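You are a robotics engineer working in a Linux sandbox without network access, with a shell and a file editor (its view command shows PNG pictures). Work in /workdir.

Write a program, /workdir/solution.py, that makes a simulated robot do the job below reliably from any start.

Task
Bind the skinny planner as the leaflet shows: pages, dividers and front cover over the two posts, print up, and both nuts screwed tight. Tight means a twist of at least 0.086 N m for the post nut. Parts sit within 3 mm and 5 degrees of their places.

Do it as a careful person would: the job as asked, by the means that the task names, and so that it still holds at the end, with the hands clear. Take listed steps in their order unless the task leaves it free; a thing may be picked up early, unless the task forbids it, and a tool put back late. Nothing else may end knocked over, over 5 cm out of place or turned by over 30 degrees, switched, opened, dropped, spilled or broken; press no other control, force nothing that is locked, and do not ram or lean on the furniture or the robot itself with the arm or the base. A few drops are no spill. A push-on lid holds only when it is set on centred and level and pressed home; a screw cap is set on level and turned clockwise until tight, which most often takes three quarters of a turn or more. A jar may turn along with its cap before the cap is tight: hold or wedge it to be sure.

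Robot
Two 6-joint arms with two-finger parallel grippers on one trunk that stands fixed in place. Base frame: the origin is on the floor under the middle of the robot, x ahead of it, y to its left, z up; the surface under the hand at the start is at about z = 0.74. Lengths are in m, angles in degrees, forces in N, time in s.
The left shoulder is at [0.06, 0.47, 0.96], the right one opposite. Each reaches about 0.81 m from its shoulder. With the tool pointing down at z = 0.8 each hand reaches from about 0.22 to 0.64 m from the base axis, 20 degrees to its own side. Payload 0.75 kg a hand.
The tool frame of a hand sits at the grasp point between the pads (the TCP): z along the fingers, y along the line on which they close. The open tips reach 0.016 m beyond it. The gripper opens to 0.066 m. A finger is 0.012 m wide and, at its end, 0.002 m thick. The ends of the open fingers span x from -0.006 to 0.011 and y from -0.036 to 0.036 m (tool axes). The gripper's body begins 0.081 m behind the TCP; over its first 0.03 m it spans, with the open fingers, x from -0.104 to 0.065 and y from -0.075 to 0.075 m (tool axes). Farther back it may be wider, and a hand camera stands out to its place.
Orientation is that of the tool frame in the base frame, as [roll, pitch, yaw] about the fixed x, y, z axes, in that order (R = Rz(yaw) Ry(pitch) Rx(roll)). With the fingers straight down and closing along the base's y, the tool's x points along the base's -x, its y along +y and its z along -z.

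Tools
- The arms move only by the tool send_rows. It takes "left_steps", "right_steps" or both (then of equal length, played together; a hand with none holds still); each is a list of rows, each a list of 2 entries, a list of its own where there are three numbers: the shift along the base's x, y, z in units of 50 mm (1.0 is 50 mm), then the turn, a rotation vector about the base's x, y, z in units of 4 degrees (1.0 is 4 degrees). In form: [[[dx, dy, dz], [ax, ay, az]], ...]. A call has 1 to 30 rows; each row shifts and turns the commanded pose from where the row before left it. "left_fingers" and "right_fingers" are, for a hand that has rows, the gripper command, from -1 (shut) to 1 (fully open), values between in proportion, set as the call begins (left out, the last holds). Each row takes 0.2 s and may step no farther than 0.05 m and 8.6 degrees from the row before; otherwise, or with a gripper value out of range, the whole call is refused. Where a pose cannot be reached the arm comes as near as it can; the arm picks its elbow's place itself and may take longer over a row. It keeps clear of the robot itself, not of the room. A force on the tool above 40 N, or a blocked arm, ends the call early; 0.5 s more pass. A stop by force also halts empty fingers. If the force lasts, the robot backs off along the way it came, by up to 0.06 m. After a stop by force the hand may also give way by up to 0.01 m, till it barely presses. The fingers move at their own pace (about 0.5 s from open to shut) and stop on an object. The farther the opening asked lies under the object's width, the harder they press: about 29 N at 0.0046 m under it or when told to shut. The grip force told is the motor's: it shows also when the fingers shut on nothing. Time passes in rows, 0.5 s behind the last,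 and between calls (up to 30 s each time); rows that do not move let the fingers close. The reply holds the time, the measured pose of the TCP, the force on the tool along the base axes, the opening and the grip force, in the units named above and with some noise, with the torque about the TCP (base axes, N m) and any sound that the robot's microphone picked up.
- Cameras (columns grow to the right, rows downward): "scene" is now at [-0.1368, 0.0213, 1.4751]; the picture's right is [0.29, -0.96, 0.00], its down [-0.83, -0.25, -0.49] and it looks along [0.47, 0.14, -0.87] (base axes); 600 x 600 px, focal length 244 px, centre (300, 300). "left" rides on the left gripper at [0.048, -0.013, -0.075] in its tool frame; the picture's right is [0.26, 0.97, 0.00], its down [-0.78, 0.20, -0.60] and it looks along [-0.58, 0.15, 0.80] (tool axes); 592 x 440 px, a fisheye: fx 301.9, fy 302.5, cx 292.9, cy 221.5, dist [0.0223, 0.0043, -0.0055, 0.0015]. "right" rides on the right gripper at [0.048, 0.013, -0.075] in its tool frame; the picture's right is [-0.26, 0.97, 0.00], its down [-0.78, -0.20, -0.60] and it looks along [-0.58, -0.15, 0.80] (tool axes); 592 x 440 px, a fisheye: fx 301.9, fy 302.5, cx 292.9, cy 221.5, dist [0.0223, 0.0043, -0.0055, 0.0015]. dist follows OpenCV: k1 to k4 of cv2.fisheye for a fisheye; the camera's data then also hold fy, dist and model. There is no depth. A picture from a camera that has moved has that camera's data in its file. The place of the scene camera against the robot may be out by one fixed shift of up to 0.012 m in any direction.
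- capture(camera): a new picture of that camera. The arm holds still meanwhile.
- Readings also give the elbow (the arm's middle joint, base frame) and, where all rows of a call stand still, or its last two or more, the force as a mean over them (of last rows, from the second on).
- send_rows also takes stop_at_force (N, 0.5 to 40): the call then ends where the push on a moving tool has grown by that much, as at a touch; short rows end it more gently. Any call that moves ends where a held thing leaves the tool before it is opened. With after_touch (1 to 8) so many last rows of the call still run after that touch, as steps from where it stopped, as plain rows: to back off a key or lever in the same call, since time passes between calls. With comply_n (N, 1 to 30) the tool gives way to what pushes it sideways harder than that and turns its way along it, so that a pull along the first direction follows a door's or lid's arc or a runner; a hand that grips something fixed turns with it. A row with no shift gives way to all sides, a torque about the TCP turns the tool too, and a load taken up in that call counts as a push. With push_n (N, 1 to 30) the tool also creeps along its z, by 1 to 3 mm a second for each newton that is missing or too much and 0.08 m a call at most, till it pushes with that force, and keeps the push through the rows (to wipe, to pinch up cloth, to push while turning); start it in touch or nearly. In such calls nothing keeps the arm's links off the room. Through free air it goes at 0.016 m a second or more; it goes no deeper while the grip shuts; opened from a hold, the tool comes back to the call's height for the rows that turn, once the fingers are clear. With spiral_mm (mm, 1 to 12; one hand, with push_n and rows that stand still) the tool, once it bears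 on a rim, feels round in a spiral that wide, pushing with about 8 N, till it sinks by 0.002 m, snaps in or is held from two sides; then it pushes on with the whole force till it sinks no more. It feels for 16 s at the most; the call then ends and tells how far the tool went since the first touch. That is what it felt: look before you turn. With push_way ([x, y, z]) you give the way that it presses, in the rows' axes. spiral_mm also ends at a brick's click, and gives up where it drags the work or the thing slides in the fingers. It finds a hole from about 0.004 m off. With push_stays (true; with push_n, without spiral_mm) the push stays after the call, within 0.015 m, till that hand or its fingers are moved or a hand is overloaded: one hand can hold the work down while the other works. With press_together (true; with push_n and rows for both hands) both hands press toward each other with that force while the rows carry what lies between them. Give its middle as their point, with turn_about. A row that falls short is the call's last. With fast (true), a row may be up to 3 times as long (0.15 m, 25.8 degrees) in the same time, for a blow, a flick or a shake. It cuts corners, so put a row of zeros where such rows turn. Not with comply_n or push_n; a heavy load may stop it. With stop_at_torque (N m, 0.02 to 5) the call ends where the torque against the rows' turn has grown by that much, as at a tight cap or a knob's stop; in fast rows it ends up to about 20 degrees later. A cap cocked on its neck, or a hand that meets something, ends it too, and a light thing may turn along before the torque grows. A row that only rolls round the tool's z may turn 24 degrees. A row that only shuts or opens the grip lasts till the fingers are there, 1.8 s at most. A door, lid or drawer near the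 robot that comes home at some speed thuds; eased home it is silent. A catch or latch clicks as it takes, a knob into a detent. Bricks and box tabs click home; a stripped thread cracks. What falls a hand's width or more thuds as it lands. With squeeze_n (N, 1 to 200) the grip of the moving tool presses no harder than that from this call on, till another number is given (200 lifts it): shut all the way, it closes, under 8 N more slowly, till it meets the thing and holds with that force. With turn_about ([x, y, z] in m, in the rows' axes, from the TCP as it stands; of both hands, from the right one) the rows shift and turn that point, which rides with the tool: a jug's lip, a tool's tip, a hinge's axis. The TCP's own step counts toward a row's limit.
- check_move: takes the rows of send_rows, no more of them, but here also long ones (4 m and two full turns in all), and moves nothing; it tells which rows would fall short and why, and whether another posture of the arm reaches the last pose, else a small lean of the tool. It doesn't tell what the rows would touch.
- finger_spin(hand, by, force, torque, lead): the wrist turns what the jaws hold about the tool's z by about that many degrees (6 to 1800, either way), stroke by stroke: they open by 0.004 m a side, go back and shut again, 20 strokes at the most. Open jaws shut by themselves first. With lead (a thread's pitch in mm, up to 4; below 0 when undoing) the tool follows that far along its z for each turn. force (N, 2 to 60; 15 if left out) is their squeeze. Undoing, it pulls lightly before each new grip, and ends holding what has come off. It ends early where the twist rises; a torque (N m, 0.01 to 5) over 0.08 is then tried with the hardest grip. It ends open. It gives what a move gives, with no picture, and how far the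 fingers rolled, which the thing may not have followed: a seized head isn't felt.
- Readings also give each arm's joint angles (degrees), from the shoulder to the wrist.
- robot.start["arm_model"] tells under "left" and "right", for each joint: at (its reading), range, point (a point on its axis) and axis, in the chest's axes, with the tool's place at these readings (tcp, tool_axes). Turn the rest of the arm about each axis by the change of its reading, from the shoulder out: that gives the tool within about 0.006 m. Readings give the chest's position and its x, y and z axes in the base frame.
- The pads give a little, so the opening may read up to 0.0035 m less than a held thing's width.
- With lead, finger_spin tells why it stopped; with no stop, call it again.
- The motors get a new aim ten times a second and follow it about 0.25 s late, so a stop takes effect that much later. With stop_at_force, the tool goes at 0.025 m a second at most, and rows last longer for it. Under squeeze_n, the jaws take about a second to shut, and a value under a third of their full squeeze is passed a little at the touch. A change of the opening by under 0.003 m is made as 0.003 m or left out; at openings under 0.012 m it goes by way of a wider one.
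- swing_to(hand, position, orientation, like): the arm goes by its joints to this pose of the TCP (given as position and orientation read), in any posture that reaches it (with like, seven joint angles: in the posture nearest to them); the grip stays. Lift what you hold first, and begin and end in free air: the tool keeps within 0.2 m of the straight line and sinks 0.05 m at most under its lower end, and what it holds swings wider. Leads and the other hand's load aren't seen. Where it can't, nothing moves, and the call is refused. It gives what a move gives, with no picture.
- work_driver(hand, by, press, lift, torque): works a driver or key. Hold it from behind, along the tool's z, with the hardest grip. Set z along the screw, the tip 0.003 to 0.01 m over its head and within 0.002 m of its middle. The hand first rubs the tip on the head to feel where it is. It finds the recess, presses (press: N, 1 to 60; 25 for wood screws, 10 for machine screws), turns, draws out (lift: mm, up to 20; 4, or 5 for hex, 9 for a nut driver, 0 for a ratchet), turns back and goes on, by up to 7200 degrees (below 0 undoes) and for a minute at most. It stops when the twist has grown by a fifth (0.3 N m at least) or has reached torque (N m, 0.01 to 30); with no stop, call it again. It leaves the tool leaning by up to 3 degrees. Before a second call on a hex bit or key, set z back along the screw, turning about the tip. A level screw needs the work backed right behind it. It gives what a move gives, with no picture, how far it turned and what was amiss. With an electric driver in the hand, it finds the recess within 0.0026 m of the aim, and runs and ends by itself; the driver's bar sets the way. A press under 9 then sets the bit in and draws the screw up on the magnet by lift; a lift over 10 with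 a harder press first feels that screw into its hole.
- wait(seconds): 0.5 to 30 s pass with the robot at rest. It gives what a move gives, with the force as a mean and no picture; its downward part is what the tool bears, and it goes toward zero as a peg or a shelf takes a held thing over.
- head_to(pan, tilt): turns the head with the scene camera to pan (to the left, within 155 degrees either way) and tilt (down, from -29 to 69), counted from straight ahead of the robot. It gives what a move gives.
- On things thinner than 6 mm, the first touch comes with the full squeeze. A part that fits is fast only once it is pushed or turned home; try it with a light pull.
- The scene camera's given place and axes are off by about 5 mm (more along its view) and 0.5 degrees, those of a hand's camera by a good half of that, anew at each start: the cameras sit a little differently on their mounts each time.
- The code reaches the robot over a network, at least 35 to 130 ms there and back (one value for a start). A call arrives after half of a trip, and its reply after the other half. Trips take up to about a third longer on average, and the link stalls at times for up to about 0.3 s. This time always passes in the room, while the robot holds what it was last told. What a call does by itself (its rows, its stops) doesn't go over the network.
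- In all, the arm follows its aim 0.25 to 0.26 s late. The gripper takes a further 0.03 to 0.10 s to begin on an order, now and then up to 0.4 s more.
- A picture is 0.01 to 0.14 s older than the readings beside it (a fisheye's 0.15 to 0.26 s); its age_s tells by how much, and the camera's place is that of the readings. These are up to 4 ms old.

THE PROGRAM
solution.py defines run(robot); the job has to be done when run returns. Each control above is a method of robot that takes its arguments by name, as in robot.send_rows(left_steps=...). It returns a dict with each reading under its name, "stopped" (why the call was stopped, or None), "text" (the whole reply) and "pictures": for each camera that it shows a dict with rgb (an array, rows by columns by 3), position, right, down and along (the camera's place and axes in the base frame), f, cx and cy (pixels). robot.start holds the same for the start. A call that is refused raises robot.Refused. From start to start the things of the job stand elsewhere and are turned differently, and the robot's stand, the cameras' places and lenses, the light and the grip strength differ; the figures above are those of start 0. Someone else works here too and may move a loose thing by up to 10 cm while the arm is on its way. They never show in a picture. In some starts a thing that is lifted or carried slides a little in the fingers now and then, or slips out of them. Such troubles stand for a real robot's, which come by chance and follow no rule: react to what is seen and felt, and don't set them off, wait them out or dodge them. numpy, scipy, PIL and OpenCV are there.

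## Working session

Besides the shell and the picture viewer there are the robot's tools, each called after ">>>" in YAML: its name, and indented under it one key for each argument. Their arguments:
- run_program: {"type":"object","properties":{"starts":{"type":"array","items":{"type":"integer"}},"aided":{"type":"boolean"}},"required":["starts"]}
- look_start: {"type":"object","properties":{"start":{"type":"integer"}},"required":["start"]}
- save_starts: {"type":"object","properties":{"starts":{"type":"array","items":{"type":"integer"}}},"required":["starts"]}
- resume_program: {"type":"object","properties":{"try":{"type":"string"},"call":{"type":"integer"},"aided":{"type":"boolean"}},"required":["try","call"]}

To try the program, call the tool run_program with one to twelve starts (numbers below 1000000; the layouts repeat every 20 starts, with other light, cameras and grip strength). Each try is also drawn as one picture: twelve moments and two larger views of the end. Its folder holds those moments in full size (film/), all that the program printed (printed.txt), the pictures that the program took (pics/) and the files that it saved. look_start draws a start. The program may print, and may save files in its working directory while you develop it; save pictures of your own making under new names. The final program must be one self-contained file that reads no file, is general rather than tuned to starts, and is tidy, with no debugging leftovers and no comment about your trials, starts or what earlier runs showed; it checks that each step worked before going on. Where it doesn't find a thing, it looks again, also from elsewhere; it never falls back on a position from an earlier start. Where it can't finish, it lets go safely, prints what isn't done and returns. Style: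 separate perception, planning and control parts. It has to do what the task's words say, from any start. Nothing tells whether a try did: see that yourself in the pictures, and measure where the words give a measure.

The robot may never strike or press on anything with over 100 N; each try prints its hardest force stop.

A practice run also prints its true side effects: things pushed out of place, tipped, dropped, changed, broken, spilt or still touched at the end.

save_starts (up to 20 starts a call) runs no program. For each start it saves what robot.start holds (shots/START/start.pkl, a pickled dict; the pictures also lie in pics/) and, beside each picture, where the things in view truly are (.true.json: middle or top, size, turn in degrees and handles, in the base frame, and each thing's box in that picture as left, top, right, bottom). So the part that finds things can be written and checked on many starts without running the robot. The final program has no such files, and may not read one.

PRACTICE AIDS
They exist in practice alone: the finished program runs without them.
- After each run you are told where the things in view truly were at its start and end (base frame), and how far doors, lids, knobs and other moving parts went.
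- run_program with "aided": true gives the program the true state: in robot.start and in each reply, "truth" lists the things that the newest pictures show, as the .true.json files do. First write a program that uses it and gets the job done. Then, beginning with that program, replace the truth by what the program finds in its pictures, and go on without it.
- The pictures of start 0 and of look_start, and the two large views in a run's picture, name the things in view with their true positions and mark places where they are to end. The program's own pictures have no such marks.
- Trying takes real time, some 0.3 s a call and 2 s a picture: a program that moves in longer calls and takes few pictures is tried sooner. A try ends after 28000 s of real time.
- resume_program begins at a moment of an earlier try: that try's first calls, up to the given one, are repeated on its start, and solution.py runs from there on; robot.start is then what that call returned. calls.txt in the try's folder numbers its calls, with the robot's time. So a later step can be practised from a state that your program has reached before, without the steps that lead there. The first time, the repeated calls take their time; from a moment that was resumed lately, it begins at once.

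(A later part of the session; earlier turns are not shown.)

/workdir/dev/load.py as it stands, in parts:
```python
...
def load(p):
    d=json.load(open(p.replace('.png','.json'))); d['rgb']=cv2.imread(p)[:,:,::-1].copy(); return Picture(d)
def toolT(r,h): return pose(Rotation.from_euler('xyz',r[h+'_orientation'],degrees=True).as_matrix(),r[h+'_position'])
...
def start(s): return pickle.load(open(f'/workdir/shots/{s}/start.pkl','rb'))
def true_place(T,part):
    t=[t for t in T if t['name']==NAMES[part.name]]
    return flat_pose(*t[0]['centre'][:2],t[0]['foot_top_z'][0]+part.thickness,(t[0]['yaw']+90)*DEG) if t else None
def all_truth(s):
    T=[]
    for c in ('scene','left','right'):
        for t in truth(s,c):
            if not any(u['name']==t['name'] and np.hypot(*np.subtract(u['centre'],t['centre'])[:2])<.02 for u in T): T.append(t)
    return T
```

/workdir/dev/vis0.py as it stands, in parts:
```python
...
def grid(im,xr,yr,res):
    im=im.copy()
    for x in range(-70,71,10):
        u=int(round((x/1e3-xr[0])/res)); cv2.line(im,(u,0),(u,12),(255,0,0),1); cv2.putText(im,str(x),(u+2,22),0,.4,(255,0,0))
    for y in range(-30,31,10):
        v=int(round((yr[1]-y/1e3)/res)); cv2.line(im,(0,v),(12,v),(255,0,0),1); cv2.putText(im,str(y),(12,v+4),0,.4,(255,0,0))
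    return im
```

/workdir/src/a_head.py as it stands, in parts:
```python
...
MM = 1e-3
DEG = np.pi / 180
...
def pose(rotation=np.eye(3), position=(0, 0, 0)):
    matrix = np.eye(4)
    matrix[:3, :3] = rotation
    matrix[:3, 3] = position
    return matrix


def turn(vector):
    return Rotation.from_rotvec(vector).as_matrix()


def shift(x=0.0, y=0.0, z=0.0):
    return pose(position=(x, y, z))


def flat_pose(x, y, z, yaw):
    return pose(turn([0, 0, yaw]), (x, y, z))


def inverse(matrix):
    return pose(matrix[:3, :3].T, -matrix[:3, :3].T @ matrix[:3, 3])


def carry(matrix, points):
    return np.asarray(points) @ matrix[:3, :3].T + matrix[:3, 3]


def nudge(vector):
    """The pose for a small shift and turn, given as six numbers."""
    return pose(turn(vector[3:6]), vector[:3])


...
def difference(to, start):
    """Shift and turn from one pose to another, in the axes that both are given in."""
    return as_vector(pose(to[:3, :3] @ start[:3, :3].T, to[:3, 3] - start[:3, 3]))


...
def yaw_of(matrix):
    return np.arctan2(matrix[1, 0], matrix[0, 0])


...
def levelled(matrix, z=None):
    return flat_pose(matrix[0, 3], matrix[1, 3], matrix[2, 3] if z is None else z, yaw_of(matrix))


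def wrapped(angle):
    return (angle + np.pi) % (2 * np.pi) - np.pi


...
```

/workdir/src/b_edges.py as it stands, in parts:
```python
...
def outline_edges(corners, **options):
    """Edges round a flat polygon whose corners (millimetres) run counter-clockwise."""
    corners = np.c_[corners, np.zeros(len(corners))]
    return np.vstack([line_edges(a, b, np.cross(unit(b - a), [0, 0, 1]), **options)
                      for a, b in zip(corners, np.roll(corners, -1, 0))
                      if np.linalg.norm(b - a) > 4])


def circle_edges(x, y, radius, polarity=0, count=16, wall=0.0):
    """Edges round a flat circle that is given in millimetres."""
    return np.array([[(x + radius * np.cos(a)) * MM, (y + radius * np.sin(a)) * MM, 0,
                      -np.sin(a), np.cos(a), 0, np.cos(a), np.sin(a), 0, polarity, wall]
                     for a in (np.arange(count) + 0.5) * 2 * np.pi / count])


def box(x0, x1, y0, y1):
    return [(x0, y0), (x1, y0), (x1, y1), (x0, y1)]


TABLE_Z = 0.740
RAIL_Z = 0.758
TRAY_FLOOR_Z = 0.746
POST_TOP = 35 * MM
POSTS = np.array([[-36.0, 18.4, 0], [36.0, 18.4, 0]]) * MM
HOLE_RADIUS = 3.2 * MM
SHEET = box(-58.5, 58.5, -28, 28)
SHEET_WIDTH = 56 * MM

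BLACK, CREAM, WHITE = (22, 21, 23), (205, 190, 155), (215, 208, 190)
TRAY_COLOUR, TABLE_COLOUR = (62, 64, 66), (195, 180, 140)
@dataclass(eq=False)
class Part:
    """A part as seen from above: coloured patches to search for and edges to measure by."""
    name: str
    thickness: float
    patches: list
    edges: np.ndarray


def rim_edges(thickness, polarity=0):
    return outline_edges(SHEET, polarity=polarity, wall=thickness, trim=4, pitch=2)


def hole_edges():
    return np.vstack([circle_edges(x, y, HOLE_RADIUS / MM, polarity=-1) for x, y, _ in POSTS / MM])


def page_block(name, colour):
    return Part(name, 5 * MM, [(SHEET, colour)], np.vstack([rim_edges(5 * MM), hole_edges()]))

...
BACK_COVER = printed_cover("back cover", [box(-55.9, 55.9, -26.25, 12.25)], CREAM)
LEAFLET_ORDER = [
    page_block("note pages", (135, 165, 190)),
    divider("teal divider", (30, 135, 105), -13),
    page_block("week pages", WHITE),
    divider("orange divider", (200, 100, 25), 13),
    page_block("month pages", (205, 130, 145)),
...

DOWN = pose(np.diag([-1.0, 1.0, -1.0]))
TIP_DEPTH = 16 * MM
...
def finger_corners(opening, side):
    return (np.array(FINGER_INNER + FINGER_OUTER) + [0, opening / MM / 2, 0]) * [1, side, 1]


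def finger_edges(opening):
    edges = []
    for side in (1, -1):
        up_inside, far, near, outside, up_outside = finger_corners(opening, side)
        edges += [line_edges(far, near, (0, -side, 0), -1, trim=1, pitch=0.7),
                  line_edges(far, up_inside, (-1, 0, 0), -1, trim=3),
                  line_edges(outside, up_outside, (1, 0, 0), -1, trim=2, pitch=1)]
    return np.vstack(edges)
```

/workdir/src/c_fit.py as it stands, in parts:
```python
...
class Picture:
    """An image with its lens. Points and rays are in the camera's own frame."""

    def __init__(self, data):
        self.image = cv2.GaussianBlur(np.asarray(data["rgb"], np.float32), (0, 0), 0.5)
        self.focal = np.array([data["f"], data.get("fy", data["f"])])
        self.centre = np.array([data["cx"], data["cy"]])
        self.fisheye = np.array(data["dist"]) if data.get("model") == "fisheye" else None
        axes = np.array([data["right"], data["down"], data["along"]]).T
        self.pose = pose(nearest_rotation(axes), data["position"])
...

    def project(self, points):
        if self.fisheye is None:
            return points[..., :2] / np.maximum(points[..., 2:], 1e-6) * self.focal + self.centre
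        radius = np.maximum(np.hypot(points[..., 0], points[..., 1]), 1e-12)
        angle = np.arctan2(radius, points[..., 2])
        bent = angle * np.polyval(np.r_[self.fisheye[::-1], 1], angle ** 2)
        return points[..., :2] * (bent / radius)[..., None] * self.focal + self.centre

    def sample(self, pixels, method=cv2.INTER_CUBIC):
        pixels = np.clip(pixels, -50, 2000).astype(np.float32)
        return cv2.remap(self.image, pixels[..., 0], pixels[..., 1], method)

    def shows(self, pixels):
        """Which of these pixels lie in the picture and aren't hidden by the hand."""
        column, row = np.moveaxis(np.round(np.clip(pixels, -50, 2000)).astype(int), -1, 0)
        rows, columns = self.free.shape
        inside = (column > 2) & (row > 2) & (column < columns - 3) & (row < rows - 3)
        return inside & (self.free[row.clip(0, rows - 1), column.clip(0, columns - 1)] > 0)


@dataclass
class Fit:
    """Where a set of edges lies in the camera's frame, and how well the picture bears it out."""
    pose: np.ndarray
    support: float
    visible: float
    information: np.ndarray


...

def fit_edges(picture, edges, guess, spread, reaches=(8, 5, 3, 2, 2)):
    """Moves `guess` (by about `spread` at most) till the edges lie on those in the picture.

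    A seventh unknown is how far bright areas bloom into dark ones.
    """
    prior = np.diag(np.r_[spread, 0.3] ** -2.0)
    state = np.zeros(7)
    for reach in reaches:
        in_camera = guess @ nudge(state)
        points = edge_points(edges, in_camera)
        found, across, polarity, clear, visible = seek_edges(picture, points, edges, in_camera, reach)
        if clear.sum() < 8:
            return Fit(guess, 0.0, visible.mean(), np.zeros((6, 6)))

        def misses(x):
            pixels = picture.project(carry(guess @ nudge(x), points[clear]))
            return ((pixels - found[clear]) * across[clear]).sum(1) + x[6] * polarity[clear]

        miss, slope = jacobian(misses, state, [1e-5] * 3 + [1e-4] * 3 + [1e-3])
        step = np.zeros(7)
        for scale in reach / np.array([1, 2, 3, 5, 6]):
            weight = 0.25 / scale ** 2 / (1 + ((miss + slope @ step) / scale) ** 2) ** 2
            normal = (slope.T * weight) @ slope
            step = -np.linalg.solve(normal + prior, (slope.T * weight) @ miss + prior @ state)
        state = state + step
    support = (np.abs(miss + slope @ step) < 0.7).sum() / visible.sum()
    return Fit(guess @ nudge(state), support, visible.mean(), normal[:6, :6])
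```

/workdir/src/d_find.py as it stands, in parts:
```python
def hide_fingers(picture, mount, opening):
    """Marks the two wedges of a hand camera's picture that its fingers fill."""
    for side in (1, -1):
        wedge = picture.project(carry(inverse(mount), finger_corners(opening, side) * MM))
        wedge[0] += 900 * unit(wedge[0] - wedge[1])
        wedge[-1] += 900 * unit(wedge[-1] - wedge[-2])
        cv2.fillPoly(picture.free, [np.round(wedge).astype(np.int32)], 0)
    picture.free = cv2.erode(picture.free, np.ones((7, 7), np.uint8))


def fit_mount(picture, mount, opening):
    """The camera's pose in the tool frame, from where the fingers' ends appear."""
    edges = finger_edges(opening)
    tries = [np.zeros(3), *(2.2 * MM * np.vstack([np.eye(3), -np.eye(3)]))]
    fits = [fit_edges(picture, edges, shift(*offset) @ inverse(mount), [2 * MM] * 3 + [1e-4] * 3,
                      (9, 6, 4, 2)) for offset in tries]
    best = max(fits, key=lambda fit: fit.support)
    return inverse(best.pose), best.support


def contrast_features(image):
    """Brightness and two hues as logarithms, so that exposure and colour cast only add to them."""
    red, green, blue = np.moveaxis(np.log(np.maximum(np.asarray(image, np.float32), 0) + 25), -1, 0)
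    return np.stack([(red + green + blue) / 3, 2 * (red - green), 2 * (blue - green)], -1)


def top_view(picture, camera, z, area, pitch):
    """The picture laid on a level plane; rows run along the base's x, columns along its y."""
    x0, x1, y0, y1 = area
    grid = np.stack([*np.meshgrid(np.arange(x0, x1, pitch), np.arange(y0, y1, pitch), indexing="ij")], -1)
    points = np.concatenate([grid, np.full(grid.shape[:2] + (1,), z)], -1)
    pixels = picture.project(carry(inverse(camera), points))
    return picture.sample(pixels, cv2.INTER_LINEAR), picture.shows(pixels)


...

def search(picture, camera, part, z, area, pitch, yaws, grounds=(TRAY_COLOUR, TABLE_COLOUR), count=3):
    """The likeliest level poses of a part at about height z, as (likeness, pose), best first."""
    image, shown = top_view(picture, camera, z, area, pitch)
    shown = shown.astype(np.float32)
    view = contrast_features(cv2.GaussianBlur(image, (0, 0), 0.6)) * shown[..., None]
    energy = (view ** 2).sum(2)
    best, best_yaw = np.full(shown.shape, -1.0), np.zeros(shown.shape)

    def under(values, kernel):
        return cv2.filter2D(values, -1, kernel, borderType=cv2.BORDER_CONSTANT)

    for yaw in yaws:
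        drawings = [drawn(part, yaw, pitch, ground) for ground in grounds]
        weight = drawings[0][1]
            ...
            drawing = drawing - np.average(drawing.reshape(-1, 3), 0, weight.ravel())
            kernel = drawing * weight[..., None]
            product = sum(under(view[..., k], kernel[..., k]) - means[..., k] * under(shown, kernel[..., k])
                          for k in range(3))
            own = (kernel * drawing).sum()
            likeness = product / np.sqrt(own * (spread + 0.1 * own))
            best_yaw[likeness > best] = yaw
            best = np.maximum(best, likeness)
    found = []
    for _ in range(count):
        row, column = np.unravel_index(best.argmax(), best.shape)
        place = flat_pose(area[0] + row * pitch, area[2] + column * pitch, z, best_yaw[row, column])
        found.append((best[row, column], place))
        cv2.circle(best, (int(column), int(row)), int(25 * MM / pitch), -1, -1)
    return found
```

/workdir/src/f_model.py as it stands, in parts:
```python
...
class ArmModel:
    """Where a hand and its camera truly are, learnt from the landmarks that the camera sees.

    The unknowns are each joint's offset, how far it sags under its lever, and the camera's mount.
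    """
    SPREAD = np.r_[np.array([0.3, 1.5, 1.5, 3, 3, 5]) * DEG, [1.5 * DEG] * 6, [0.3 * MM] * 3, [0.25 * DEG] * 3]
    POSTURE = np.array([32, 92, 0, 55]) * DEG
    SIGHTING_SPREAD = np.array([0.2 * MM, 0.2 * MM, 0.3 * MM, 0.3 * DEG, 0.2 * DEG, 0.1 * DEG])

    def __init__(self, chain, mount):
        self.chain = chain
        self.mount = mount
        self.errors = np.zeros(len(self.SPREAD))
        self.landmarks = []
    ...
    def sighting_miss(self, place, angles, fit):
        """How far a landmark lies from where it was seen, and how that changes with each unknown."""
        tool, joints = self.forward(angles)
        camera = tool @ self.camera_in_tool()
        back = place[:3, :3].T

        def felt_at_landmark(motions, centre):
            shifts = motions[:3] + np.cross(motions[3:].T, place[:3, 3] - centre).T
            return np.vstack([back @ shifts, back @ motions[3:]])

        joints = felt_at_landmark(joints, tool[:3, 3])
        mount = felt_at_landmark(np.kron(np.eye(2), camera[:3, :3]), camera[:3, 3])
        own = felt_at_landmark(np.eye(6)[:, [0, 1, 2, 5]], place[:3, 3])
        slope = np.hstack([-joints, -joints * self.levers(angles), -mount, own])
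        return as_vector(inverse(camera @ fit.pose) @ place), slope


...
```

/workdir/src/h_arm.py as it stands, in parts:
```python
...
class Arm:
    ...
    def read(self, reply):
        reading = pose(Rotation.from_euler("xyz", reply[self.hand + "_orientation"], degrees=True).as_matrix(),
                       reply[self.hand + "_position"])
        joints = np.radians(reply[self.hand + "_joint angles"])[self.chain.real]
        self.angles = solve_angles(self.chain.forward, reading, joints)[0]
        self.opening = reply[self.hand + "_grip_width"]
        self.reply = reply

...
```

```bash
cd /workdir
grep -rh "out of reach" runs/*/printed.txt | cut -c1-400 | head -3
mkdir -p old && cp -r src old/src_v0
python - <<'E'
import re
s=open('src/b_edges.py').read()
s=s.replace('''TABLE_Z = 0.740
RAIL_Z = 0.758
TRAY_FLOOR_Z = 0.746
POST_TOP = 35 * MM
''','''TABLE_Z, TRAY_FLOOR_Z, TRAY_RIM_Z, RAIL_Z, POST_TOP_Z = 0.740, 0.746, 0.750, 0.758, 0.775
''')
s=s.replace('''SHEET_WIDTH = 56 * MM

BLACK''','''
BLACK''')
s=s.replace('''class Part:
    """A part as seen from above: coloured patches to search for and edges to measure by."""
    name: str
    thickness: float
    patches: list
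    edges: np.ndarray
''','''class Part:
    """A part as seen from above: coloured patches to search for and edges to measure by."""
    name: str
    thickness: float
    patches: list
    edges: np.ndarray
    length: float = 117 * MM
    width: float = 56 * MM

    @property
    def colour(self):
        return self.patches[0][1]

    def underside(self, place):
        """The corners of the part's lower face."""
        corners = box(-self.length / 2, self.length / 2, -self.width / 2, self.width / 2)
        return carry(place, np.c_[corners, [-self.thickness] * 4])
''')
s=s.replace('''DOWN = pose''','''NUT = Part("nut", 10 * MM, [], circle_edges(0, 0, 7.3, count=60, wall=10 * MM), 14.6 * MM, 14.6 * MM)
NUT_BORE = circle_edges(0, 0, 2.75, polarity=-1)
THREAD_PITCH, THREAD_TURNS = 0.7 * MM, 6
TRAY_INSIDE = box(-136, 136, -126, 126)
TRAY = Part("tray", 10 * MM, [(TRAY_INSIDE, TRAY_COLOUR)],
            outline_edges(TRAY_INSIDE, polarity=-1, trim=5, pitch=5), 280 * MM, 260 * MM)


def post_edges(post, eye):
    """The outline of a post's chamfered top as seen from `eye`, in a frame level with that top."""
    radius, top_radius, chamfer = 2.55, 1.6, 1.8
    away = (post - eye)[:2] / eye[2]
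    bearing = np.arctan2(away[1], away[0])
    edges = []
    for angle in bearing + np.linspace(-80, 80, 13) * DEG:
        out = np.array([np.cos(angle), np.sin(angle), 0])
        shoulder_shows = radius - chamfer * (away @ out[:2]) > top_radius
        point = out * radius - [0, 0, chamfer] if shoulder_shows else out * top_radius
        edges.append([*(post + point * MM), -out[1], out[0], 0, *out, 0, 0])
    for angle in bearing + np.array([-90, 90]) * DEG:
        out = np.array([np.cos(angle), np.sin(angle), 0])
        edges += [[*(post + (out * radius - [0, 0, depth]) * MM), 0, 0, 1, *out, 0, 0]
                  for depth in np.linspace(chamfer, 7, 6)]
    return np.array(edges)


DOWN = pose''')
s=s.replace('''def finger_edges''','''def finger_ends(opening):
    """The corners of both fingers' ends, in the tool frame."""
    return np.vstack([finger_corners(opening, side)[1:4] for side in (1, -1)]) * MM


def finger_edges''')
open('src/b_edges.py','w').write(s)

s=open('src/a_head.py').read()
s=s.replace('''def inverse(matrix):''','''def tipped(about_x=0.0, about_y=0.0):
    return pose(turn([about_x, about_y, 0]))


HALF_TURN = flat_pose(0, 0, 0, np.pi)


def at_height(matrix, z):
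    return shift(z=z - matrix[2, 3]) @ matrix


def inverse(matrix):''')
s=s.replace('''def wrapped(angle):''','''def is_near(one, other, distance, angle=np.pi):
    step = difference(one, other)
    return np.linalg.norm(step[:3]) < distance and np.linalg.norm(step[3:]) <= angle


def wrapped(angle):''')
open('src/a_head.py','w').write(s)

s=open('src/c_fit.py').read()
s=s.replace('''    """An image with its lens. Points and rays are in the camera's own frame."""''','''    """An image with its lens and the camera's pose."""''')
s=s.replace('''    def project(self, points):
        if''','''    def project(self, points):
        """The pixels of points that are given in the camera's own frame."""
        if''')
s=s.replace('''        return inside & (self.free[row.clip(0, rows - 1), column.clip(0, columns - 1)] > 0)
''','''        return inside & (self.free[row.clip(0, rows - 1), column.clip(0, columns - 1)] > 0)

    def pixels_of(self, points):
        return self.project(carry(inverse(self.pose), points))

    def hide(self, polygon):
        polygons = [np.round(polygon).astype(np.int32)]
        cv2.fillPoly(self.free, polygons, 0)
        cv2.polylines(self.free, polygons, True, 0, 7)
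''')
s=s.replace('''    """Where a set of edges lies in the camera's frame, and how well the picture bears it out."""
    pose: np.ndarray
    support: float
    visible: float
''','''    """Where a set of edges lies, and which share of them the picture bears out."""
    place: np.ndarray
    in_camera: np.ndarray
    support: float
''')
s=s.replace('''def fit_edges(picture, edges, guess, spread, reaches=(8, 5, 3, 2, 2)):
    """Moves `guess` (by about `spread` at most) till the edges lie on those in the picture.

    A seventh unknown is how far bright areas bloom into dark ones.
    """
''','''def fit_edges(picture, edges, place, spread, reaches):
    """Moves `place` (by about `spread` at most) till the edges lie on those in the picture.

    A seventh unknown is how far bright areas bloom into dark ones.
    """
    guess = inverse(picture.pose) @ place
''')
s=s.replace("return Fit(guess, 0.0, visible.mean(), np.zeros((6, 6)))","return Fit(place, guess, 0.0, np.zeros((6, 6)))")
s=s.replace('''    support = (np.abs(miss + slope @ step) < 0.7).sum() / visible.sum()
    return Fit(guess @ nudge(state), support, visible.mean(), normal[:6, :6])
''','''    support = (np.abs(miss + slope @ step) < 0.7).sum() / max(visible.sum(), len(edges) / 2)
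    return Fit(place @ nudge(state), guess @ nudge(state), support, normal[:6, :6])


def best_fit(picture, edges, places, spread, reaches):
    fits = [fit_edges(picture, edges, place, spread, reaches) for place in places]
    return max(fits, key=lambda fit: fit.support)
''')
open('src/c_fit.py','w').write(s)

s=open('src/d_find.py').read()
s=s.replace('''        cv2.fillPoly(picture.free, [np.round(wedge).astype(np.int32)], 0)
    picture.free = cv2.erode(picture.free, np.ones((7, 7), np.uint8))
''','''        picture.hide(wedge)


def hide_part(picture, part, place):
    """Marks what a part in the hand covers."""
    corners = part.underside(place)
    corners = np.vstack([corners, corners + part.thickness * place[:3, 2]])
    shares = np.linspace(0, 1, 8)[:, None, None]
    points = (corners + shares * (np.roll(corners, 1, 0) - corners)).reshape(-1, 3)
    picture.hide(cv2.convexHull(picture.pixels_of(points).astype(np.float32))[:, 0])
''')
a=s.index('def fit_mount'); b=s.index('def contrast_features')
s=s[:a]+'''def fit_mount(picture, tool, opening):
    """The camera's pose in the tool frame, from where the fingers' ends appear; or None."""
    offsets = [np.zeros(3), *(2.2 * MM * np.vstack([np.eye(3), -np.eye(3)]))]
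    fit = best_fit(picture, finger_edges(opening), [tool @ shift(*offset) for offset in offsets],
                   [2 * MM] * 3 + [1e-4] * 3, (9, 6, 4, 2))
    return inverse(fit.in_camera) if fit.support > 0.8 else None


'''+s[b:]
s=s.replace('def top_view(picture, camera, z, area, pitch)','def top_view(picture, z, area, pitch)')
s=s.replace('''    grid = np.stack([*np.meshgrid(np.arange(x0, x1, pitch), np.arange(y0, y1, pitch), indexing="ij")], -1)
    points = np.concatenate([grid, np.full(grid.shape[:2] + (1,), z)], -1)
    pixels = picture.project(carry(inverse(camera), points))
''','''    x, y = np.meshgrid(np.arange(x0, x1, pitch), np.arange(y0, y1, pitch), indexing="ij")
    pixels = picture.pixels_of(np.stack([x, y, np.full_like(x, z)], -1))
''')
s=s.replace('''def search(picture, camera, part, z, area, pitch, yaws, grounds=(TRAY_COLOUR, TABLE_COLOUR), count=3):
    """The likeliest level poses of a part at about height z, as (likeness, pose), best first."""
    image, shown = top_view(picture, camera, z, area, pitch)
''','''def peaks(scores, area, pitch, apart, count):
    """The highest points of a top view's scores, as (row, column, x, y), best first."""
    scores = scores.astype(np.float32)
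    for _ in range(count):
        row, column = np.unravel_index(scores.argmax(), scores.shape)
        yield row, column, area[0] + row * pitch, area[2] + column * pitch
        cv2.circle(scores, (int(column), int(row)), int(apart / pitch), -9, -1)


def under(values, kernel):
    return cv2.filter2D(values, -1, kernel, borderType=cv2.BORDER_CONSTANT)


def search(picture, part, z, area, pitch, yaws, grounds, count):
    """The likeliest level poses of a part at about height z, best first."""
    image, shown = top_view(picture, z, area, pitch)
''')
s=s.replace('''
    def under(values, kernel):
        return cv2.filter2D(values, -1, kernel, borderType=cv2.BORDER_CONSTANT)

    for yaw''','''    for yaw''')
a=s.index('    found = []')
s=s[:a]+'''    return [flat_pose(x, y, z, best_yaw[row, column])
            for row, column, x, y in peaks(best, area, pitch, part.width / 2, count)]
'''
open('src/d_find.py','w').write(s)
s=open('src/f_model.py').read()
s=s.replace('camera @ fit.pose','camera @ fit.in_camera').replace('[0.3 * MM] * 3, [0.25','[1 * MM] * 3, [0.25')
open('src/f_model.py','w').write(s)
E
cat > src/e_sight.py <<'E'
WORK_AREA = (0.12, 0.62, -0.45, 0.85)
FARTHEST_X = 0.56
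SHEET_SPREAD = [5 * MM] * 3 + [2 * DEG] * 3
SHEET_REACHES = (12, 8, 5, 3, 2, 2)
SURE, PLAUSIBLE = 0.8, 0.55


def area_round(place, reach):
    x, y = place[:2, 3]
    return x - reach, x + reach, y - reach, y + reach


def has_colour(picture, part, place):
    """Whether both long margins of a plain sheet are nearer its colour than any other sheet's."""
    if part.colour == BLACK:
        return True
    palette = contrast_features([sheet.colour for sheet in LEAFLET_ORDER])
    for y in (-22 * MM, 22 * MM):
        pixels = picture.pixels_of(carry(place, [[(x, y, 0) for x in np.linspace(-50, 50, 21) * MM]]))
        colours = picture.sample(pixels)[picture.shows(pixels)]
        if len(colours) > 3:
            distances = np.linalg.norm((palette - contrast_features(np.median(colours, 0))) * [0.5, 1, 1], axis=1)
            if LEAFLET_ORDER[distances.argmin()] is not part:
                return False
    return True


def sheet_candidates(picture, part, z, area, pitch, count):
    """Likely poses of a sheet, each as it lies and turned end for end."""
    yaws = np.arange(0, 360 if part.colour == BLACK else 180, 10) * DEG
    places = search(picture, part, z, area, pitch, yaws, (TRAY_COLOUR, TABLE_COLOUR), count)
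    return [[place, place @ HALF_TURN] for place in places if has_colour(picture, part, place)]


def spot_sheets(picture, part, z):
    """Where a picture taken from afar shows the sheet, likeliest first."""
    fits = [best_fit(picture, part.edges, pair, [8 * MM, 8 * MM, 3 * MM, 1 * DEG, 1 * DEG, 5 * DEG], (5, 3, 2, 2))
            for pair in sheet_candidates(picture, part, z, WORK_AREA, 3 * MM, 4)]
    fits = [fit for fit in fits if fit.support > PLAUSIBLE and fit.place[0, 3] < FARTHEST_X]
    return [levelled(fit.place, z) for fit in sorted(fits, key=lambda fit: -fit.support)]


def sight_sheet(picture, part, guess):
    """Measures a sheet that lies near the guess in a close picture, level or leaning; or None."""
    def measured(places, spread=SHEET_SPREAD):
        return best_fit(picture, part.edges, places, spread, SHEET_REACHES)

    fits = [measured([guess, guess @ HALF_TURN])]
    if fits[0].support < SURE or not has_colour(picture, part, fits[0].place):
        pairs = sheet_candidates(picture, part, guess[2, 3], area_round(guess, 0.17), 2.5 * MM, 3)
        fits += [measured(pair) for pair in pairs]
        if pairs and max(fit.support for fit in fits) < SURE:
            leans = [tipped(x * DEG, y * DEG) for x, y in ((0, 0), (15, 0), (-15, 0), (0, 9), (0, -9))]
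            eye = picture.pose[:3, 3]
            fits.append(measured([shift(*(eye - place[:3, 3]) * nearer) @ place @ lean
                                  for place in pairs[0] for lean in leans for nearer in (-0.1, 0, 0.1)],
                                 [6 * MM] * 3 + [6 * DEG] * 3))
    fits = [fit for fit in fits if fit.support > PLAUSIBLE and has_colour(picture, part, fit.place)]
    if not fits:
        return None
    place = max(fits, key=lambda fit: fit.support).place
    return measured([place, place @ HALF_TURN])


def sight_held(picture, part, guess):
    """Measures a part in the fingers, where it may have slid since it was at the guess; or None."""
    if part is NUT:
        slides = [shift(z=z * MM) for z in (-2, -4, -6)]
        spread, reaches, enough = [1 * MM, 1 * MM, 0.5 * MM, 1e-3, 1e-3, 1e-4], (6, 4, 3, 2, 2), 0.3
    else:
        slides = [shift(x * MM, 0, z * MM) @ tipped(0, lean * DEG)
                  for x in (-7, 0, 7) for z in (0, -6) for lean in (-7, 0, 7)]
        spread, reaches, enough = [3 * MM] * 3 + [3 * DEG] * 3, SHEET_REACHES, PLAUSIBLE
    fit = fit_edges(picture, part.edges, guess, spread, reaches)
    if fit.support < SURE:
        slid = best_fit(picture, part.edges, [guess @ slide for slide in slides], spread, reaches)
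        fit = slid if slid.support > fit.support + 0.05 else fit
    return fit if fit.support > enough else None


def sight_posts(picture, top, posts):
    """Measures posts that stand in the holes of the top sheet; the fit is level with their ends."""
    eye = carry(inverse(top), picture.pose[:3, 3])
    edges = np.vstack([post_edges(post, eye) for post in posts])
    starts = [top @ shift(x * MM, y * MM) for x, y in ((0, 0), (0.6, 0), (-0.6, 0), (0, 0.6), (0, -0.6))]
    spread = [1 * MM, 1 * MM, 0.05 * MM, 1e-4, 1e-4, 1 * DEG if len(posts) > 1 else 1e-4]
    return best_fit(picture, edges, starts, spread, (3, 2, 2))


def nut_candidates(picture, z, area, pitch, count):
    """Level poses of rings that are yellower than what lies round them on all sides, best first."""
    image, shown = top_view(picture, z, area, pitch)
    image = np.maximum(image, 0) + 10
    brass = np.log(image[..., 0] / image[..., 2])
    x, y = np.meshgrid(*[np.arange(-int(14 * MM / pitch), int(14 * MM / pitch) + 1) * pitch / MM] * 2)
    radius, sector = np.hypot(x, y), np.floor(np.arctan2(y, x) / (45 * DEG)) % 8
    contrasts = []
    for k in range(8):
        ring, outside = ((sector == k) & (low < radius) & (radius < high) for low, high in ((3, 7), (9, 14)))
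        contrasts.append(under(brass, (ring / ring.sum() - outside / outside.sum()).astype(np.float32)))
    scores = np.sort(contrasts, 0)[:4].mean(0) * cv2.erode(shown.astype(np.uint8), (radius < 5).astype(np.uint8))
    return [flat_pose(x, y, z, 0) for row, column, x, y in peaks(scores, area, pitch, 15 * MM, count)
            if scores[row, column] > 0.25]


def spot_nuts(picture, z):
    """Where a picture taken from afar shows nuts, likeliest first."""
    return [place for place in nut_candidates(picture, z, WORK_AREA, 1.2 * MM, 4) if place[0, 3] < FARTHEST_X]


def sight_nut(picture, guess, reach):
    """Measures an upright nut within `reach` of the guess in a close picture; or None."""
    edges = np.vstack([NUT.edges, NUT_BORE])
    eye = picture.pose[:3, 3]
    for place in nut_candidates(picture, guess[2, 3], area_round(guess, reach + 15 * MM), 0.6 * MM, 3):
        starts = [shift(*(eye - place[:3, 3]) * nearer) @ place for nearer in (0, -0.06, 0.06)]
        fit = best_fit(picture, edges, starts, [3 * MM] * 3 + [1e-3, 1e-3, 1e-4], (6, 4, 3, 2, 2))
        if fit.support > PLAUSIBLE:
            return fit
    return None


def spot_trays(picture):
    """Where a picture taken from afar shows trays."""
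    area = np.array(WORK_AREA) + [-0.05, 0.05, 0, 0]
    places = search(picture, TRAY, TRAY_RIM_Z, area, 5 * MM, np.arange(-40, 41, 4) * DEG, [TABLE_COLOUR], 3)
    fits = [best_fit(picture, TRAY.edges, [place @ shift(x * MM) for x in (0, -12, 12)],
                     [10 * MM, 10 * MM, 5 * MM, 2 * DEG, 2 * DEG, 4 * DEG], (10, 6, 3, 2)) for place in places]
    return [levelled(fit.place, TRAY_RIM_Z) for fit in fits if fit.support > PLAUSIBLE]
E
cat > dev/t_far.py <<'E'
exec(open('/workdir/dev/load.py').read())
import time
for s in map(int,sys.argv[1:]):
    d=start(s); T=all_truth(s)
    for cam in ('scene','left','right'):
        pic=Picture(d['pictures'][cam]); t=time.time(); o=''
        if cam!='scene': hide_fingers(pic,inverse(toolT(d,cam))@pic.pose,.066)
        for part in [BACK_COVER]+LEAFLET_ORDER:
            P=true_place(T,part); f=spot_sheets(pic,part,P[2,3])
            o+='|%-9s'%' '.join('%.0f%s'%(np.linalg.norm((p-P)[:2,3])*1e3,'f' if abs(wrapped(yaw_of(p)-yaw_of(P)))>.5 else '') for p in f)
        N=np.array([t_['centre'][:2] for t_ in T if 'nut' in t_['name']]); TR=np.array([t_['centre'][:2] for t_ in T if 'tray' in t_['name']])
        o+=' nuts %s'%[int(np.linalg.norm(N-p[:2,3],axis=1).min()*1e3) for p in spot_nuts(pic,.756)]
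        o+=' trays %s'%[int(np.linalg.norm(TR-p[:2,3],axis=1).min()*1e3) for p in spot_trays(pic)]
        print('%2d %-5s'%(s,cam),o,'%.0fs'%(time.time()-t),flush=True)
E
(OMP_NUM_THREADS=1 python dev/t_far.py 0 1 2 3 4 > /tmp/a.txt &  OMP_NUM_THREADS=1 python dev/t_far.py 5 7 10 14 17 > /tmp/b.txt; wait); cat /tmp/a.txt /tmp/b.txt
```

```text
 0 scene |7        |3 27     |30       |4        |10 30    |4        |7         nuts [10, 8, 186, 116] trays [] 9s
 0 left  |         |17       |         |11 16f   |         |22 55f   |          nuts [185, 145, 192] trays [] 8s
 0 right |16       |         |9 18     |         |10       |         |9         nuts [170, 185, 116, 118] trays [] 8s
 1 scene |         |13       |7 20 24  |11       |4 19 23  |12       |8         nuts [2, 1, 274, 179] trays [] 8s
 1 left  |15       |8        |         |3        |19 7     |16       |          nuts [9, 175, 122, 124] trays [13] 8s
 1 right |23       |         |7        |         |10       |         |12        nuts [170, 84, 102, 120] trays [] 8s
 2 scene |5        |         |26 16    |92 6     |7 27 15  |6        |3         nuts [6, 194, 278, 127] trays [] 8s
 2 left  |7 26     |         |8        |4 404    |6 26 65  |5        |14        nuts [12, 46, 124] trays [181] 8s
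 2 right |25 13    |851f     |22 38    |         |20       |         |18        nuts [177, 98, 125, 141] trays [] 8s
 3 scene |11       |         |         |97 12    |7 23 21  |12       |8         nuts [10, 5, 201] trays [] 8s
 3 left  |14 15    |         |17       |16 8     |18 3     |20       |12        nuts [12, 17, 159] trays [914, 605] 9s
 3 right |25       |         |26 15    |         |26       |         |21        nuts [88, 146, 19, 155] trays [] 9s
 4 scene |11       |9 36     |13 20 28 |10 35    |8 19 25  |9        |12        nuts [7, 3, 196, 181] trays [] 9s
 4 left  |11       |29       |33 53    |20 10    |15 35    |37       |29        nuts [30, 26, 193, 284] trays [205] 9s
 4 right |         |         |12       |         |15       |         |13        nuts [192, 102, 133, 151] trays [] 9s
 5 scene |12f      |7        |27       |6 226f   |28 14    |6        |4         nuts [6, 194, 7, 127] trays [] 9s
 5 left  |19       |         |18       |20 174 4 |20       |         |15        nuts [22, 11, 156, 101] trays [] 8s
 5 right |22 48    |         |17 9     |126f     |14 13    |         |11        nuts [12, 132, 87, 109] trays [] 8s
 7 scene |21       |23 47f   |14 14 32 |23       |16 39    |22       |17        nuts [13, 14, 212, 246] trays [] 8s
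 7 left  |8 19     |9 30f 26f|         |8        |15 34    |10       |12        nuts [8, 168, 136] trays [177] 8s
 7 right |15       |         |10       |         |10       |         |10        nuts [77, 119, 113, 113] trays [] 8s
10 scene |6        |8        |22 22    |6        |4 21 20  |8 35f    |6         nuts [2, 303, 195, 2] trays [] 8s
10 left  |7 15     |18       |20       |13       |13 10    |23       |11        nuts [13, 19, 165, 105] trays [639] 8s
10 right |19       |         |20       |         |17 13    |         |15        nuts [155, 14, 103, 134] trays [] 8s
14 scene |18       |22 46    |13 9 33  |20       |13 12    |21       |18        nuts [13, 12, 210, 191] trays [] 8s
14 left  |30 51    |67f 40f  |10 34f   |36 57f   |11       |47       |11        nuts [37, 176, 188] trays [] 9s
14 right |10       |         |14 13    |         |12       |         |18        nuts [17, 130, 185, 167] trays [] 9s
17 scene |16       |22 43f   |8 15     |20       |9 15 28  |23 47f   |12        nuts [13, 9, 206, 152] trays [] 9s
17 left  |7        |         |24       |         |7        |         |          nuts [2, 8, 127, 139] trays [12] 9s
17 right |15       |         |11       |         |13 12    |         |9         nuts [101, 107, 69, 198] trays [] 9s
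```

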